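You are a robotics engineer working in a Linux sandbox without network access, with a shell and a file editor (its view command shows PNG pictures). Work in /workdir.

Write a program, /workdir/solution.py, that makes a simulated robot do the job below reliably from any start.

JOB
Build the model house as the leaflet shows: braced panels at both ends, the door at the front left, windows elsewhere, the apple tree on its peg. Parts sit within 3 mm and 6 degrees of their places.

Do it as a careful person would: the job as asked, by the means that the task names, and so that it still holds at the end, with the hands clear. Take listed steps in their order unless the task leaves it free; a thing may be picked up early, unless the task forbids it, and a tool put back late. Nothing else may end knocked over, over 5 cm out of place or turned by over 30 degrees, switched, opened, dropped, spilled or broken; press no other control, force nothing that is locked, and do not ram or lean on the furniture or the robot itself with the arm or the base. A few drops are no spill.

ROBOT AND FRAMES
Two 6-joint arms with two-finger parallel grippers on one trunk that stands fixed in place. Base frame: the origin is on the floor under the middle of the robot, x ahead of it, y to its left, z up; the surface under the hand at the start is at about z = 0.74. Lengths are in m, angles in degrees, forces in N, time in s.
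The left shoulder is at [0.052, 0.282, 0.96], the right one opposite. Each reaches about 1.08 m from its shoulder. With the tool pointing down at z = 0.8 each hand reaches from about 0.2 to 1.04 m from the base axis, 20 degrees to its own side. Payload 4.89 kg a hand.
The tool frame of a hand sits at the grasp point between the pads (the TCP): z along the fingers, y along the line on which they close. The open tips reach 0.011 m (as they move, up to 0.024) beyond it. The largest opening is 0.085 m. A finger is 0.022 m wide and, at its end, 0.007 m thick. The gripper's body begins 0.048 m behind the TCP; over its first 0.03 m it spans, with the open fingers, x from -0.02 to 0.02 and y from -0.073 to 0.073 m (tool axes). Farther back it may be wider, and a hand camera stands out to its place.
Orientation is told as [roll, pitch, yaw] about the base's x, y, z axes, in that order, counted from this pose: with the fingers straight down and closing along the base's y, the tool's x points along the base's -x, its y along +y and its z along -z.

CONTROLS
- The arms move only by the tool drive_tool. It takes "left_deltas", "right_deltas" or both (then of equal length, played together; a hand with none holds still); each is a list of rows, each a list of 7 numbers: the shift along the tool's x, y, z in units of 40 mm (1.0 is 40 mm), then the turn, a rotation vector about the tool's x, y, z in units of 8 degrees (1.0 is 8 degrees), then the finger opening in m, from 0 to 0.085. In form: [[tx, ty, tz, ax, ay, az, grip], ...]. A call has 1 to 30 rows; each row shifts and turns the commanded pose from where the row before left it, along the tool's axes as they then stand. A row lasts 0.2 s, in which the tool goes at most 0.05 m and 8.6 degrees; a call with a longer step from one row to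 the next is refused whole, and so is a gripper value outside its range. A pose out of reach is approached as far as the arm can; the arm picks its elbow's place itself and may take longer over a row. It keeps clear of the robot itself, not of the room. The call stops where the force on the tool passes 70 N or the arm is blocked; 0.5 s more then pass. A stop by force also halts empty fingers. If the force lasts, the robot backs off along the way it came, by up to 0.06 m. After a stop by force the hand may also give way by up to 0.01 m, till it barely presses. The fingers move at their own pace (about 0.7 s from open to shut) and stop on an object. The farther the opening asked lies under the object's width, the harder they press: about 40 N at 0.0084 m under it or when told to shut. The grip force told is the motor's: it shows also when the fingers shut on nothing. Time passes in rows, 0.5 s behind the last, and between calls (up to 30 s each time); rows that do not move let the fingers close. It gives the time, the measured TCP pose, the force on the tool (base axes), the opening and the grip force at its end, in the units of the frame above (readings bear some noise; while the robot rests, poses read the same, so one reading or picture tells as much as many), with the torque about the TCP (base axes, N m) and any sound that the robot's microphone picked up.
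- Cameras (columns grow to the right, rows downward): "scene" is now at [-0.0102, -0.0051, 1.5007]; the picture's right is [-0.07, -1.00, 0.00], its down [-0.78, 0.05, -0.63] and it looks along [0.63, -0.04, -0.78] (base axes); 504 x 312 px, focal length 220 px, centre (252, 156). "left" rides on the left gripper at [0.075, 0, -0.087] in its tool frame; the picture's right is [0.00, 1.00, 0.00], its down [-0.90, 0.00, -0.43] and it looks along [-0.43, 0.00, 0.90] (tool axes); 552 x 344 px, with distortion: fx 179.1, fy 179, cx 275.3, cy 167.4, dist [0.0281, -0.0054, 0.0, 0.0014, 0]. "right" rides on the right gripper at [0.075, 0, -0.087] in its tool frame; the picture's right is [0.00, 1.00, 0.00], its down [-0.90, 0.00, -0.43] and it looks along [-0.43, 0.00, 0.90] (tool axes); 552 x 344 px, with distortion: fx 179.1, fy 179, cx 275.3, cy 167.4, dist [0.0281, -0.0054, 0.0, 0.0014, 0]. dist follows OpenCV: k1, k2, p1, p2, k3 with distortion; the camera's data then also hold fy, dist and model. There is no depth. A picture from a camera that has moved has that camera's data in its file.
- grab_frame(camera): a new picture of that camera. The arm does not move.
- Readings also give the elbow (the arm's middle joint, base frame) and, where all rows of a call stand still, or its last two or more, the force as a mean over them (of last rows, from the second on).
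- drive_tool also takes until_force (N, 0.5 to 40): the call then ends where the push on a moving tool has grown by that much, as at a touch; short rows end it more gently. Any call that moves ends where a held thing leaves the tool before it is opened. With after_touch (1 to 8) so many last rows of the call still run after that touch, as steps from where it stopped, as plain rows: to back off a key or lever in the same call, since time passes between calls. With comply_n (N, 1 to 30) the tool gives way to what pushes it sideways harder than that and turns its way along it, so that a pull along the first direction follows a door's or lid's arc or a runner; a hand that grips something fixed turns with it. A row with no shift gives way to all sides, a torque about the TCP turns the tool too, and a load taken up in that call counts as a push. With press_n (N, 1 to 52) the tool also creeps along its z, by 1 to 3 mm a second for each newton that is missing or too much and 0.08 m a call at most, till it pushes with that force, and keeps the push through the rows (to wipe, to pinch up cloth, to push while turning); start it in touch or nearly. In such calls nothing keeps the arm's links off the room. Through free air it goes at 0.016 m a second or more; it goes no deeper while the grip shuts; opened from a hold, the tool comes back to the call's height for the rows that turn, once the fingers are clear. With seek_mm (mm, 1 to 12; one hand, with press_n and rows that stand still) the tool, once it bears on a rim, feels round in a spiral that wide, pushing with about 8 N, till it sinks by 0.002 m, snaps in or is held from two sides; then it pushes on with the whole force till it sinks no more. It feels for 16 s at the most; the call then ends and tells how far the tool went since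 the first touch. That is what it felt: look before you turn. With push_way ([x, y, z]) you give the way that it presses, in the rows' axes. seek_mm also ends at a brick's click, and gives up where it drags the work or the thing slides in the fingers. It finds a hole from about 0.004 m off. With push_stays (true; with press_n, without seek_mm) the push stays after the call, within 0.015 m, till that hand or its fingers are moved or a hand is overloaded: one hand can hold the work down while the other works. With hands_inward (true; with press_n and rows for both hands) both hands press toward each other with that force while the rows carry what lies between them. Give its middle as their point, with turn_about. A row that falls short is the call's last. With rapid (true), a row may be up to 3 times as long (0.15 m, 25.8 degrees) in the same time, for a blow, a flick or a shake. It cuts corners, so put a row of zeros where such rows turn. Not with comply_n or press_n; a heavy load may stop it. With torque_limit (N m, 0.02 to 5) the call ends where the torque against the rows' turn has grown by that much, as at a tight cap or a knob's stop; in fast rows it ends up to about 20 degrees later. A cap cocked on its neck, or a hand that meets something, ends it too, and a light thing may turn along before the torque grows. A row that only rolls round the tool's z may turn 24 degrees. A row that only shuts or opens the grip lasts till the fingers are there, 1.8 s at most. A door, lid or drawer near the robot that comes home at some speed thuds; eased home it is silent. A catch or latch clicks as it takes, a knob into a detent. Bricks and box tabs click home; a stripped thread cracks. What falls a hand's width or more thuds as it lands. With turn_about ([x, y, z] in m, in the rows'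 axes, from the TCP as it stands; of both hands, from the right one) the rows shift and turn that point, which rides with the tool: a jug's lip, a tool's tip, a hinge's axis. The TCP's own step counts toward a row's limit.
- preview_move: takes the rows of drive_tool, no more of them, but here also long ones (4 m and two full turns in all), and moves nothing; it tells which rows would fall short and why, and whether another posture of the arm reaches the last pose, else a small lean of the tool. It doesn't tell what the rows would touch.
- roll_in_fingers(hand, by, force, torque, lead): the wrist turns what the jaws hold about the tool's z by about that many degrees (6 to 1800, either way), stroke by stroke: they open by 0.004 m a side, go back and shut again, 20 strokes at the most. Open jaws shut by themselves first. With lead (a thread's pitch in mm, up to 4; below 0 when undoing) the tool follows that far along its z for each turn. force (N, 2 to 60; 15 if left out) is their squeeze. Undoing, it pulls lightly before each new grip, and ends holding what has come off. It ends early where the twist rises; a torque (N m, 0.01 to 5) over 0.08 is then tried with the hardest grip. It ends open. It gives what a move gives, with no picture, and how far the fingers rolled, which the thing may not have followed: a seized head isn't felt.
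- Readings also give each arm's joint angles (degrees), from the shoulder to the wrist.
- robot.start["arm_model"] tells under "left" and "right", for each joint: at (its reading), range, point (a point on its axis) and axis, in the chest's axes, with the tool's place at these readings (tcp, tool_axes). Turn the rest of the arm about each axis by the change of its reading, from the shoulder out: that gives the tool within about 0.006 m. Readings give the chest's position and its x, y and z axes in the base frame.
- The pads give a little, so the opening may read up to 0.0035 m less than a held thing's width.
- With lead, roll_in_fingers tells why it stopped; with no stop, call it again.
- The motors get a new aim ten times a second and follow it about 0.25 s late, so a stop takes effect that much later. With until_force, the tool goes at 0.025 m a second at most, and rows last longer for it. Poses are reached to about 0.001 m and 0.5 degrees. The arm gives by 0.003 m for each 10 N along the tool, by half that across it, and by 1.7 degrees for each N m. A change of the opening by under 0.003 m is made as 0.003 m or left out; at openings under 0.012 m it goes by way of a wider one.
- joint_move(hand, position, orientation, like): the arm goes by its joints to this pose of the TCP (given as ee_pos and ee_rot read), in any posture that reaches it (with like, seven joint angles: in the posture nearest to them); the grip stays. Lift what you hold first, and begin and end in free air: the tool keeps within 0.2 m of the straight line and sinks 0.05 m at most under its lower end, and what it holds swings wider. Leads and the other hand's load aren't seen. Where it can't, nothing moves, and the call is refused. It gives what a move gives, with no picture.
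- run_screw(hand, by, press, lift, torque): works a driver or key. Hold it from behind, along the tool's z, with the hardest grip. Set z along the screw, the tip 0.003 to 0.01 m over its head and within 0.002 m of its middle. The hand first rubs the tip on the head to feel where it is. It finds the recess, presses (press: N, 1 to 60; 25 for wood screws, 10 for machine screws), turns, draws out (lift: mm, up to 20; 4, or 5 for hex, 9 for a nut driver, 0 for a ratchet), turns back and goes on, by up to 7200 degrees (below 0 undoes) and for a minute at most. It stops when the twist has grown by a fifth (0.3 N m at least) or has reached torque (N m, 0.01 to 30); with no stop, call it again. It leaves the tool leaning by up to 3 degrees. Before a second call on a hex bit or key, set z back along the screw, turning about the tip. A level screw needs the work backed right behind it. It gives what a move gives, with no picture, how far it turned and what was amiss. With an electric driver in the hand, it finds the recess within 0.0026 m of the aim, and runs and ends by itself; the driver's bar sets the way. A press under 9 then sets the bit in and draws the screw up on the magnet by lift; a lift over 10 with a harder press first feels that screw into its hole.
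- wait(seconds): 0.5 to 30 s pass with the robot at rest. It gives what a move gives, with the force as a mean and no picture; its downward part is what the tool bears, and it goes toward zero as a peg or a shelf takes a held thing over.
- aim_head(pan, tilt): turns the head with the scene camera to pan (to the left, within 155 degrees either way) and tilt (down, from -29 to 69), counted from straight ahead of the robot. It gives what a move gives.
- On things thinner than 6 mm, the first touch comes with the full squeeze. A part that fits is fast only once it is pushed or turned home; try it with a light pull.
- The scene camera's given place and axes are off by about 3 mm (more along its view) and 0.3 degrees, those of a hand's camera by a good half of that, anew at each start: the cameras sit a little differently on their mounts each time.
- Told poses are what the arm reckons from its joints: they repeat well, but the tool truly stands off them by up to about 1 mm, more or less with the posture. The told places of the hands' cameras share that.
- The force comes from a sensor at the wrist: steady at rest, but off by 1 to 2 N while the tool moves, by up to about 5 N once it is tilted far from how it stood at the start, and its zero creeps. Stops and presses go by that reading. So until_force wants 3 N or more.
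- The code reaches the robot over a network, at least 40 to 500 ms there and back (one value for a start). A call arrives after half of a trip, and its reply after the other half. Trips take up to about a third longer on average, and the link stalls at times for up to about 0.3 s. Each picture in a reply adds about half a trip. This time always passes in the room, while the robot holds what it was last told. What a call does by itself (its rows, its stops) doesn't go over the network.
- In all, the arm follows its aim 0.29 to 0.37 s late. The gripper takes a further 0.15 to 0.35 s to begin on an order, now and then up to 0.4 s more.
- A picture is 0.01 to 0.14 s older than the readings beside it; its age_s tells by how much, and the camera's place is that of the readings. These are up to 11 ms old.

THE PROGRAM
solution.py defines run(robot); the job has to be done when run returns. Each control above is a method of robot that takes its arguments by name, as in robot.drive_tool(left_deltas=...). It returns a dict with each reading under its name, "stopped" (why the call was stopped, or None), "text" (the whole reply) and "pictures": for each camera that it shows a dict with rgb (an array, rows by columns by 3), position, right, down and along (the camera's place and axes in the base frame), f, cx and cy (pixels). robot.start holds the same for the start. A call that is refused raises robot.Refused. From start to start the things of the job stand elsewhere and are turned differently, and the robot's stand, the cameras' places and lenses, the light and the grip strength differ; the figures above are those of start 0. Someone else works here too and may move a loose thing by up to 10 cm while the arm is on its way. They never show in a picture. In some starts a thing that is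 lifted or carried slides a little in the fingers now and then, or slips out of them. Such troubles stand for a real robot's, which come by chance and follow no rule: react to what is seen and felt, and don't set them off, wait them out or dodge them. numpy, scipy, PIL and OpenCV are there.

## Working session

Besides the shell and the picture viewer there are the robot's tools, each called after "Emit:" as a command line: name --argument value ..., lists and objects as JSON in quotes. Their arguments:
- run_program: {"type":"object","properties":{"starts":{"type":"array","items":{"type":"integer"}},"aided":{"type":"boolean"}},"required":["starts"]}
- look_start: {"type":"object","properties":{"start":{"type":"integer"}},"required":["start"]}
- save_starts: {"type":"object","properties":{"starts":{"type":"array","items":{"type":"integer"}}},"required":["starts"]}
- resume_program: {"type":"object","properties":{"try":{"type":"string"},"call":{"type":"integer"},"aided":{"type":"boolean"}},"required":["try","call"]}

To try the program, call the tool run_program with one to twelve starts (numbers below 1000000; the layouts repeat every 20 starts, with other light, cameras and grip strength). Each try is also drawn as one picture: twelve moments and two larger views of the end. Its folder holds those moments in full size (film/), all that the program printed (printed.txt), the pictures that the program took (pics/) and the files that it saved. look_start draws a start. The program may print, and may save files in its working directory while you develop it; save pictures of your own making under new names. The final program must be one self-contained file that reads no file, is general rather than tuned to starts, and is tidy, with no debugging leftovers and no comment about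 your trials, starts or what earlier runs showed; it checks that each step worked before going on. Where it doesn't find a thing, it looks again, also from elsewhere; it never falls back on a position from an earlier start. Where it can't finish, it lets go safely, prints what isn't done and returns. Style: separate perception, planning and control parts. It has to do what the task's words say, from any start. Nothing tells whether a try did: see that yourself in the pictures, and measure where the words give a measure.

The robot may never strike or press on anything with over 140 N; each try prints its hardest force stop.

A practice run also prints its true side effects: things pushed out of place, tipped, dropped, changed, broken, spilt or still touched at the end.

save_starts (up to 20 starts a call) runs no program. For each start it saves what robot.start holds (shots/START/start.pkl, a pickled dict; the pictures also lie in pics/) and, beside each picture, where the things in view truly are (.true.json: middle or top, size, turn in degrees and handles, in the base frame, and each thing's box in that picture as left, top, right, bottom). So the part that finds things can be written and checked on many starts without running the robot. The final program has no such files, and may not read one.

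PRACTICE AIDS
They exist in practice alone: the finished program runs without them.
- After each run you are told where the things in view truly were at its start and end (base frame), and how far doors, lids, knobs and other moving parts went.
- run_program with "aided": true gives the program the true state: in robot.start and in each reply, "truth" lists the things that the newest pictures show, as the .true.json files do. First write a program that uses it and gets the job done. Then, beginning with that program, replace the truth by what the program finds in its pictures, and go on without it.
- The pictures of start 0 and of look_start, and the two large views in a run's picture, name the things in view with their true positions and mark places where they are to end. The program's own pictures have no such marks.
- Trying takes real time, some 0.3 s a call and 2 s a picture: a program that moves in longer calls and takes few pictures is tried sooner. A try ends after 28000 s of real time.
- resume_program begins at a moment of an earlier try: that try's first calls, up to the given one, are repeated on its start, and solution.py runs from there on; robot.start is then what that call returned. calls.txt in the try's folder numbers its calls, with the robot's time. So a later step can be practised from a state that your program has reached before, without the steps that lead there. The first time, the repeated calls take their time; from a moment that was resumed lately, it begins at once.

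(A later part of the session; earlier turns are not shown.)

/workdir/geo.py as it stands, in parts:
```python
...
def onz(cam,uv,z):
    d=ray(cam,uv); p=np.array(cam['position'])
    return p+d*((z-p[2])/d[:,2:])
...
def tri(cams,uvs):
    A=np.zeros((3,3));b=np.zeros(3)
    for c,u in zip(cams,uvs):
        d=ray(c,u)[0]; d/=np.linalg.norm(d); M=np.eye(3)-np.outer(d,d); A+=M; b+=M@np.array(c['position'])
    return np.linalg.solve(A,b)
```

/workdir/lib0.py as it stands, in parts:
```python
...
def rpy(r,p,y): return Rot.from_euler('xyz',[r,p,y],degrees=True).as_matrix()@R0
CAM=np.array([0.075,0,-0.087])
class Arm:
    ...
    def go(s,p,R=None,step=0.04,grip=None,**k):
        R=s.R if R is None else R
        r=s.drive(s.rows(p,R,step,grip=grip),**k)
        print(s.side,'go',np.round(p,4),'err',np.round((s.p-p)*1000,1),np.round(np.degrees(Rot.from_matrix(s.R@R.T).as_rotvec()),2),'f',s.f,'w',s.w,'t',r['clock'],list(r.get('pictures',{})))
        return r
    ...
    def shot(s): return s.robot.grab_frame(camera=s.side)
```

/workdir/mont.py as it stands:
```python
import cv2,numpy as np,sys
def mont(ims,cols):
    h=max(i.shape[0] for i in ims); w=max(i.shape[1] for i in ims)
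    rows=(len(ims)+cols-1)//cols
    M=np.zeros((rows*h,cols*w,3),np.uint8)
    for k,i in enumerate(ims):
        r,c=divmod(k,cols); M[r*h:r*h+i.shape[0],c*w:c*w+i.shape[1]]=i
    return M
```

View /workdir/v/m0.png

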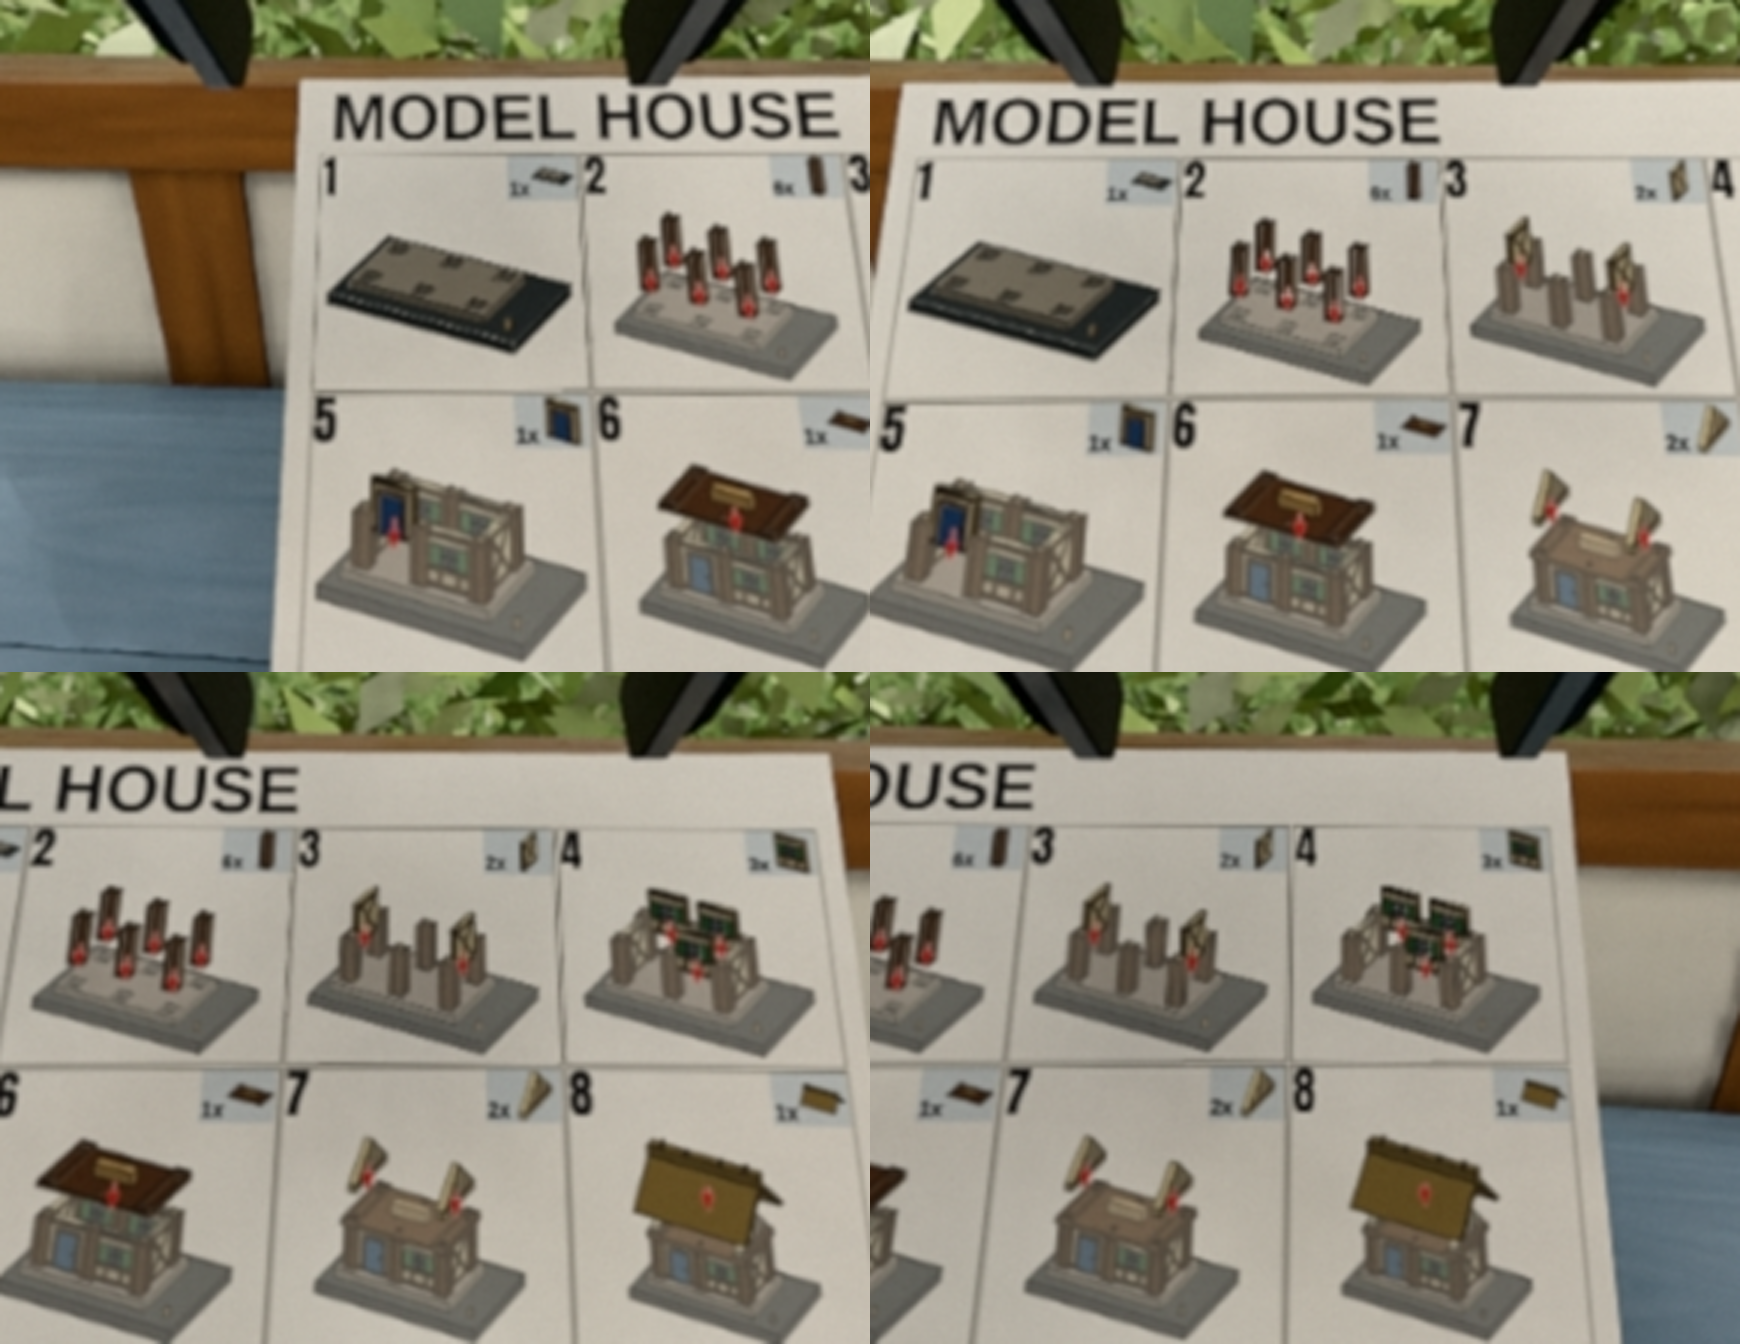

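View /workdir/v/m2.png

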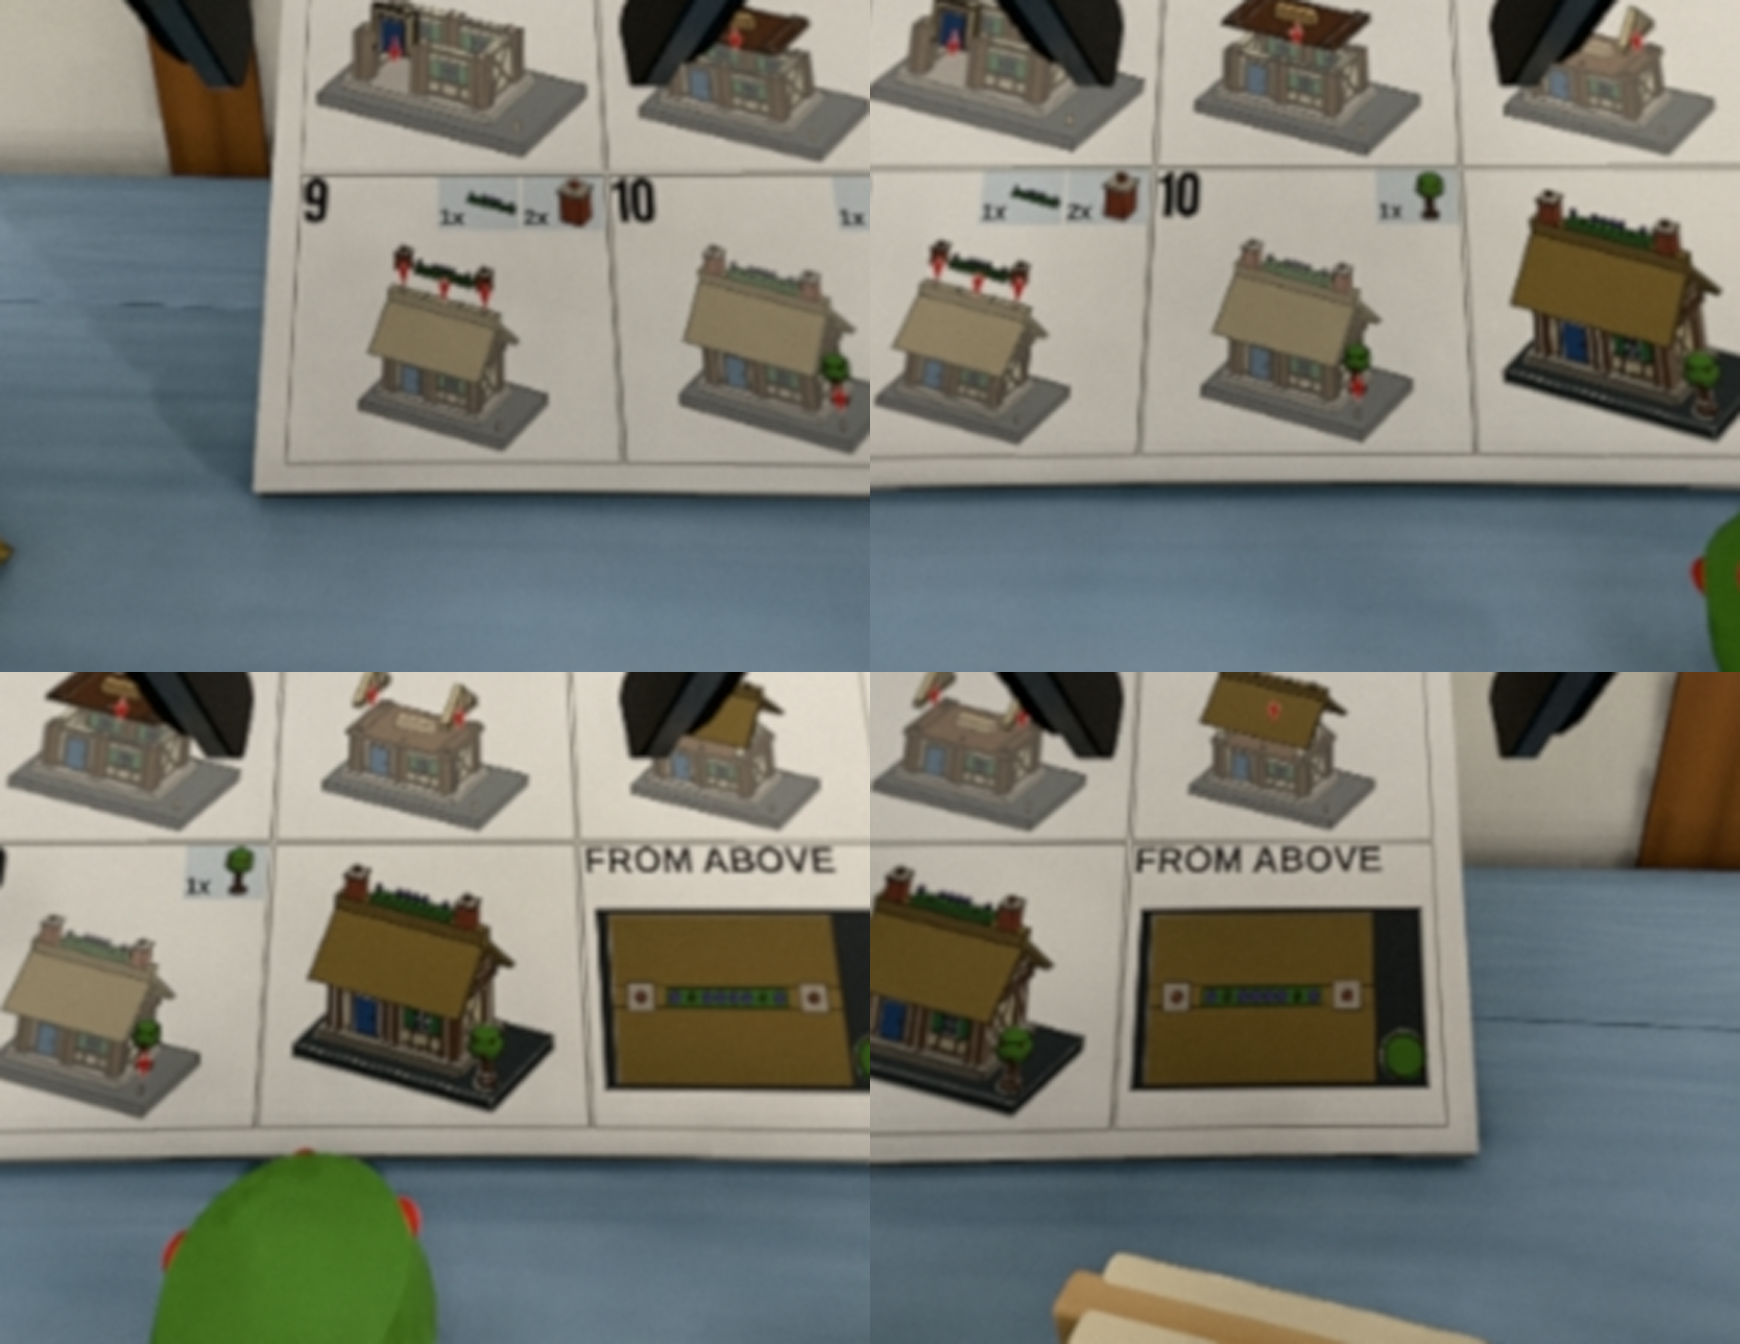

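```bash
cd /workdir; python3 -c "
from geo import *
st=pickle.load(open('shots/0/start.pkl','rb'))
c=st['pictures']['scene']; l=st['pictures']['left']; r=st['pictures']['right']
S=lambda x,y:(120+x/5,40+y/5)
print('chim',onz(l,[(1238/3,215/3)],0.78),tri([c,l],[S(45,598),(1238/3,215/3)]))
print('chim',tri([c,r],[S(258,730),(1612/3,257/3)]))
print('ridge',onz(r,[(1085/3,88/3),(1020/3,270/3)],0.75))
print('tree',tri([l,r],[(328/3,508/3),(968/3,656/3)]))
print('roof',onz(l,[(868/3,347/3),(1112/3,452/3)],0.74),tri([l,r],[(860/3,497/3),(1453/3,670/3)]),tri([l,r],[(1078/3,580/3),(1595/3,718/3)]))
"
```

```text
chim [[0.59511563 0.47721586 0.78      ]] [0.59485979 0.47784291 0.77128183]
chim [0.45346607 0.27509472 0.77446173]
ridge [[ 0.3600361  -0.05841396  0.75      ]
 [ 0.46095508 -0.08108174  0.75      ]]
tree [ 0.77143885 -0.09092743  0.7895911 ]
roof [[0.67092783 0.2784118  0.74      ]
 [0.74874586 0.46329042 0.74      ]] [0.74559362 0.26930524 0.82934876] [0.80423124 0.41412385 0.82466264]
```

```bash
cd /workdir; cat lib0.py > solution.py; cat >> solution.py <<'E'
import json
def run(robot):
    L=Arm(robot,'left'); Rr=Arm(robot,'right')
    log={}
    def view(A,name,P,d,yaw,tilt):
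        R=rpy(0,25.5-tilt,yaw)
        al=R@np.array([-0.43,0,0.903])
        dn=R@np.array([-0.903,0,-0.43])
        c=np.array(P)-al*d+dn*0.15*d
        A.go([A.p[0],A.p[1],max(A.p[2],0.93)])
        t=c-R@CAM
        A.go([t[0],t[1],max(t[2],0.93)],R); A.go(t,R)
        r=A.shot(); print(name,[ (t['name'],t['centre'],t['size'],t['yaw']) for t in r['truth'] if t['name'] not in ('grooved post','slate base','window panel','braced panel','door panel')] if isinstance(r['truth'],list) else r['truth'])
        p=r['pictures'][A.side]
        cv2.imwrite(name+'.png',p['rgb'][:,:,::-1]); json.dump({k:(v.tolist() if hasattr(v,'tolist') else v) for k,v in p.items() if k!='rgb'},open(name+'.json','w'))
    L.go([0.55,0.5,1.05])
    for n,P,d,y0 in [('post',[0.438,-0.284,0.80],0.155,38),('gable',[0.572,-0.388,0.78],0.17,-15),('rack',[0.70,-0.25,0.79],0.18,-8),('base',[0.615,0,0.77],0.19,0),('ridge',[0.41,-0.07,0.75],0.16,-12)]:
        for k,(yaw,tilt) in enumerate([(0,0),(0,45),(90,0),(90,45)]):
            view(Rr,f'{n}{k}',P,d,y0+yaw,tilt)
    Rr.go([0.45,-0.5,1.1],rpy(0,0,0))
    for n,P,d,y0 in [('tree',[0.771,-0.091,0.78],0.17,0),('loft',[0.557,0.272,0.75],0.17,4),('chim',[0.453,0.275,0.76],0.15,0),('roof',[0.775,0.34,0.80],0.19,-22)]:
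        for k,(yaw,tilt) in enumerate([(0,0),(0,45),(-90,0),(-90,45)]):
            if n=='tree' and k==0: tilt=20
            if n=='tree' and k>1: continue
            view(L,f'{n}{k}',P,d,y0+yaw,tilt)
E
```

```text
(no output)
```

Emit:
run_program --starts '[0]' --aided true

```text
start 0: the program ran to its end; ended at 200 s after 138 calls; force stops 0; side effects: none; picture: runs/004_start0/film.png
truly, at the start (base frame, m): slate base middle [0.615, -0.002, 0.755], turned -90.0 degrees; grooved post middle [0.438, -0.284, 0.783], turned -142.0 degrees; grooved post middle [0.509, -0.141, 0.783], turned -90.0 degrees; grooved post middle [0.621, -0.459, 0.783], turned 83.0 degrees; grooved post middle [0.423, -0.181, 0.783], turned 45.0 degrees; grooved post middle [0.534, -0.187, 0.783], turned 46.0 degrees; grooved post middle [0.507, -0.472, 0.783], turned -151.0 degrees; braced panel middle [0.701, -0.296, 0.779], turned -98.0 degrees; braced panel middle [0.763, -0.215, 0.779], turned -98.0 degrees; window panel middle [0.75, -0.304, 0.779], turned -98.0 degrees; window panel middle [0.651, -0.289, 0.779], turned -98.0 degrees; window panel middle [0.714, -0.207, 0.779], turned -98.0 degrees; door panel middle [0.664, -0.2, 0.779], turned -98.0 degrees; loft floor middle [0.557, 0.272, 0.752], turned -86.0 degrees; gable middle [0.572, -0.388, 0.771], turned -105.0 degrees; gable middle [0.723, -0.423, 0.771], turned -106.0 degrees
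truly, at the end (base frame, m): slate base middle [0.615, -0.002, 0.755], turned -90.0 degrees; grooved post middle [0.438, -0.284, 0.783], turned -142.0 degrees; grooved post middle [0.509, -0.141, 0.783], turned -90.0 degrees; grooved post middle [0.621, -0.459, 0.783], turned 83.0 degrees; grooved post middle [0.423, -0.181, 0.783], turned 45.0 degrees; grooved post middle [0.534, -0.187, 0.783], turned 46.0 degrees; grooved post middle [0.507, -0.472, 0.783], turned -151.0 degrees; braced panel middle [0.701, -0.296, 0.779], turned -98.0 degrees; braced panel middle [0.763, -0.215, 0.779], turned -98.0 degrees; window panel middle [0.75, -0.304, 0.779], turned -98.0 degrees; window panel middle [0.651, -0.289, 0.779], turned -98.0 degrees; window panel middle [0.714, -0.207, 0.779], turned -98.0 degrees; door panel middle [0.664, -0.2, 0.779], turned -98.0 degrees; loft floor middle [0.557, 0.272, 0.752], turned -86.0 degrees; gable middle [0.572, -0.388, 0.771], turned -105.0 degrees; gable middle [0.723, -0.423, 0.771], turned -106.0 degrees
0.03] f [-0.7 -1.1  1.5] w 0.0853 t 176.7 []
left go [0.453  0.2654 0.8251] err [-0.3  0.   0.1] [-0.    0.28 -0.  ] f [-0.1 -0.6  2.4] w 0.0853 t 178.2 []
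chim3 [('loft floor', [0.557, 0.272, 0.752], [0.18, 0.11, 0.025], -86.0), ('gable', [0.572, -0.388, 0.771], [0.014, 0.098, 0.061], -105.0), ('gable', [0.723, -0.423, 0.771], [0.014, 0.098, 0.061], -106.0)]
left go [0.4527 0.2654 0.93  ] err [-0.7  0.1 -0.5] [ 0.1  -0.19  0.07] f [-0.3 -0.9  1.6] w 0.0853 t 179.9 []
left go [0.8296 0.3179 0.93  ] err [ 0.4 -0.7  0.7] [ 0.09 -0.25 -0.09] f [-1.   0.9 -1.8] w 0.0853 t 182.8 []
left go [0.8296 0.3179 0.8792] err [-0.2  0.9  0.1] [ 0.08  0.19 -0.1 ] f [-0.3  1.  -1.9] w 0.0853 t 184.0 []
roof0 [('loft floor', [0.557, 0.272, 0.752], [0.18, 0.11, 0.025], -86.0), ('gable', [0.572, -0.388, 0.771], [0.014, 0.098, 0.061], -105.0), ('gable', [0.723, -0.423, 0.771], [0.014, 0.098, 0.061], -106.0)]
left go [0.8294 0.3188 0.93  ] err [ 0.  -0.2  0. ] [-0.08 -0.19  0.  ] f [-0.5  1.4 -2.6] w 0.0853 t 185.5 []
left go [0.7617 0.3454 0.93  ] err [-0.3 -0.2  0.4] [0.07 0.19 0.3 ] f [ 0.4 -0.9  1.9] w 0.0853 t 187.6 []
left go [0.7617 0.3454 0.8976] err [ 0.3  0.4 -1. ] [ 0.01 -0.22 -0.17] f [-0.2 -0.9  2. ] w 0.0853 t 188.8 []
roof1 [('loft floor', [0.557, 0.272, 0.752], [0.18, 0.11, 0.025], -86.0), ('gable', [0.572, -0.388, 0.771], [0.014, 0.098, 0.061], -105.0), ('gable', [0.723, -0.423, 0.771], [0.014, 0.098, 0.061], -106.0)]
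left go [0.762  0.3458 0.93  ] err [ 0.  -0.4  0.8] [ 0.09 -0.04  0.03] f [-0.1 -1.   1.2] w 0.0853 t 190.1 []
left go [0.7529 0.2854 0.93  ] err [0.8 0.7 0.6] [-0.23  0.49  0.07] f [ 0.5  0.9 -1.9] w 0.0853 t 193.5 []
left go [0.7529 0.2854 0.8792] err [-0.6 -0.4 -0.3] [ 0.18 -0.36  0.07] f [ 0.6  0.4 -1.6] w 0.0853 t 194.7 []
roof2 [('loft floor', [0.557, 0.272, 0.752], [0.18, 0.11, 0.025], -86.0), ('gable', [0.572, -0.388, 0.771], [0.014, 0.098, 0.061], -105.0), ('gable', [0.723, -0.423, 0.771], [0.014, 0.098, 0.061], -106.0)]
left go [0.7523 0.285  0.93  ] err [-0.1  0.2 -0.7] [0. 0. 0.] f [ 0.7  0.6 -2.8] w 0.0853 t 196.2 []
left go [0.7804 0.3533 0.93  ] err [ 0.2 -0.5  0.4] [-0.13 -0.05 -0.07] f [-0.5 -0.9  1.1] w 0.0853 t 198.3 []
left go [0.7804 0.3533 0.8976] err [0.  0.7 0.1] [-0.09  0.04 -0.1 ] f [-0.4 -0.7  1.8] w 0.0853 t 199.3 []
roof3 [('loft floor', [0.557, 0.272, 0.752], [0.18, 0.11, 0.025], -86.0), ('gable', [0.572, -0.388, 0.771], [0.014, 0.098, 0.061], -105.0), ('gable', [0.723, -0.423, 0.771], [0.014, 0.098, 0.061], -106.0)]
```

```bash
cd /workdir; ls runs/004_start0; grep -v "^[a-z]*[0-9] " runs/004_start0/printed.txt | awk '{print}' | python3 -c "
import sys,re
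for l in sys.stdin:
    m=re.search(r'err \[(.*?)\]',l)
    if m and max(abs(float(x)) for x in m.group(1).split())>2: print(l.strip())
"; python3 -c "
from mont import *
import os
for n in ['post','gable','rack','base','ridge','tree','loft','chim','roof']:
    ims=[cv2.rotate(cv2.imread(f'runs/004_start0/{n}{k}.png'),cv2.ROTATE_180)[100:,110:440] for k in range(4) if os.path.exists(f'runs/004_start0/{n}{k}.png')]
    ims=[cv2.resize(i,None,fx=2.6,fy=2.6,interpolation=cv2.INTER_CUBIC) for i in ims]
    cv2.imwrite(f'v/{n}.png',mont(ims,2))
"
```

```text
base0.json
base0.png
base1.json
base1.png
base2.json
base2.png
base3.json
base3.png
calls.txt
chim0.json
chim0.png
chim1.json
chim1.png
chim2.json
chim2.png
chim3.json
chim3.png
film
film.png
gable0.json
gable0.png
gable1.json
gable1.png
gable2.json
gable2.png
gable3.json
gable3.png
loft0.json
loft0.png
loft1.json
loft1.png
loft2.json
loft2.png
loft3.json
loft3.png
pics
post0.json
post0.png
post1.json
post1.png
post2.json
post2.png
post3.json
post3.png
printed.txt
rack0.json
rack0.png
rack1.json
rack1.png
rack2.json
rack2.png
rack3.json
rack3.png
ridge0.json
ridge0.png
ridge1.json
ridge1.png
ridge2.json
ridge2.png
ridge3.json
ridge3.png
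roof0.json
roof0.png
roof1.json
roof1.png
roof2.json
roof2.png
roof3.json
roof3.png
solution.py
tree0.json
tree0.png
tree1.json
tree1.png
left go [ 0.8032 -0.091   0.93  ] err [-12.   25.3   4.4] [-0.2  -0.6   0.12] f [-0.5  0.4 -0.2] w 0.0853 t 125.0 []
left go [ 0.8032 -0.091   0.8547] err [-7.  12.7 36.2] [-0.2  -0.6   0.12] f [-0.8  0.2  0. ] w 0.0853 t 126.2 []
left go [ 0.7962 -0.0783  0.93  ] err [ -0.8   1.  -29.3] [ 0.  -0.1 -0. ] f [-0.5  0.  -0.9] w 0.0853 t 127.6 []
```

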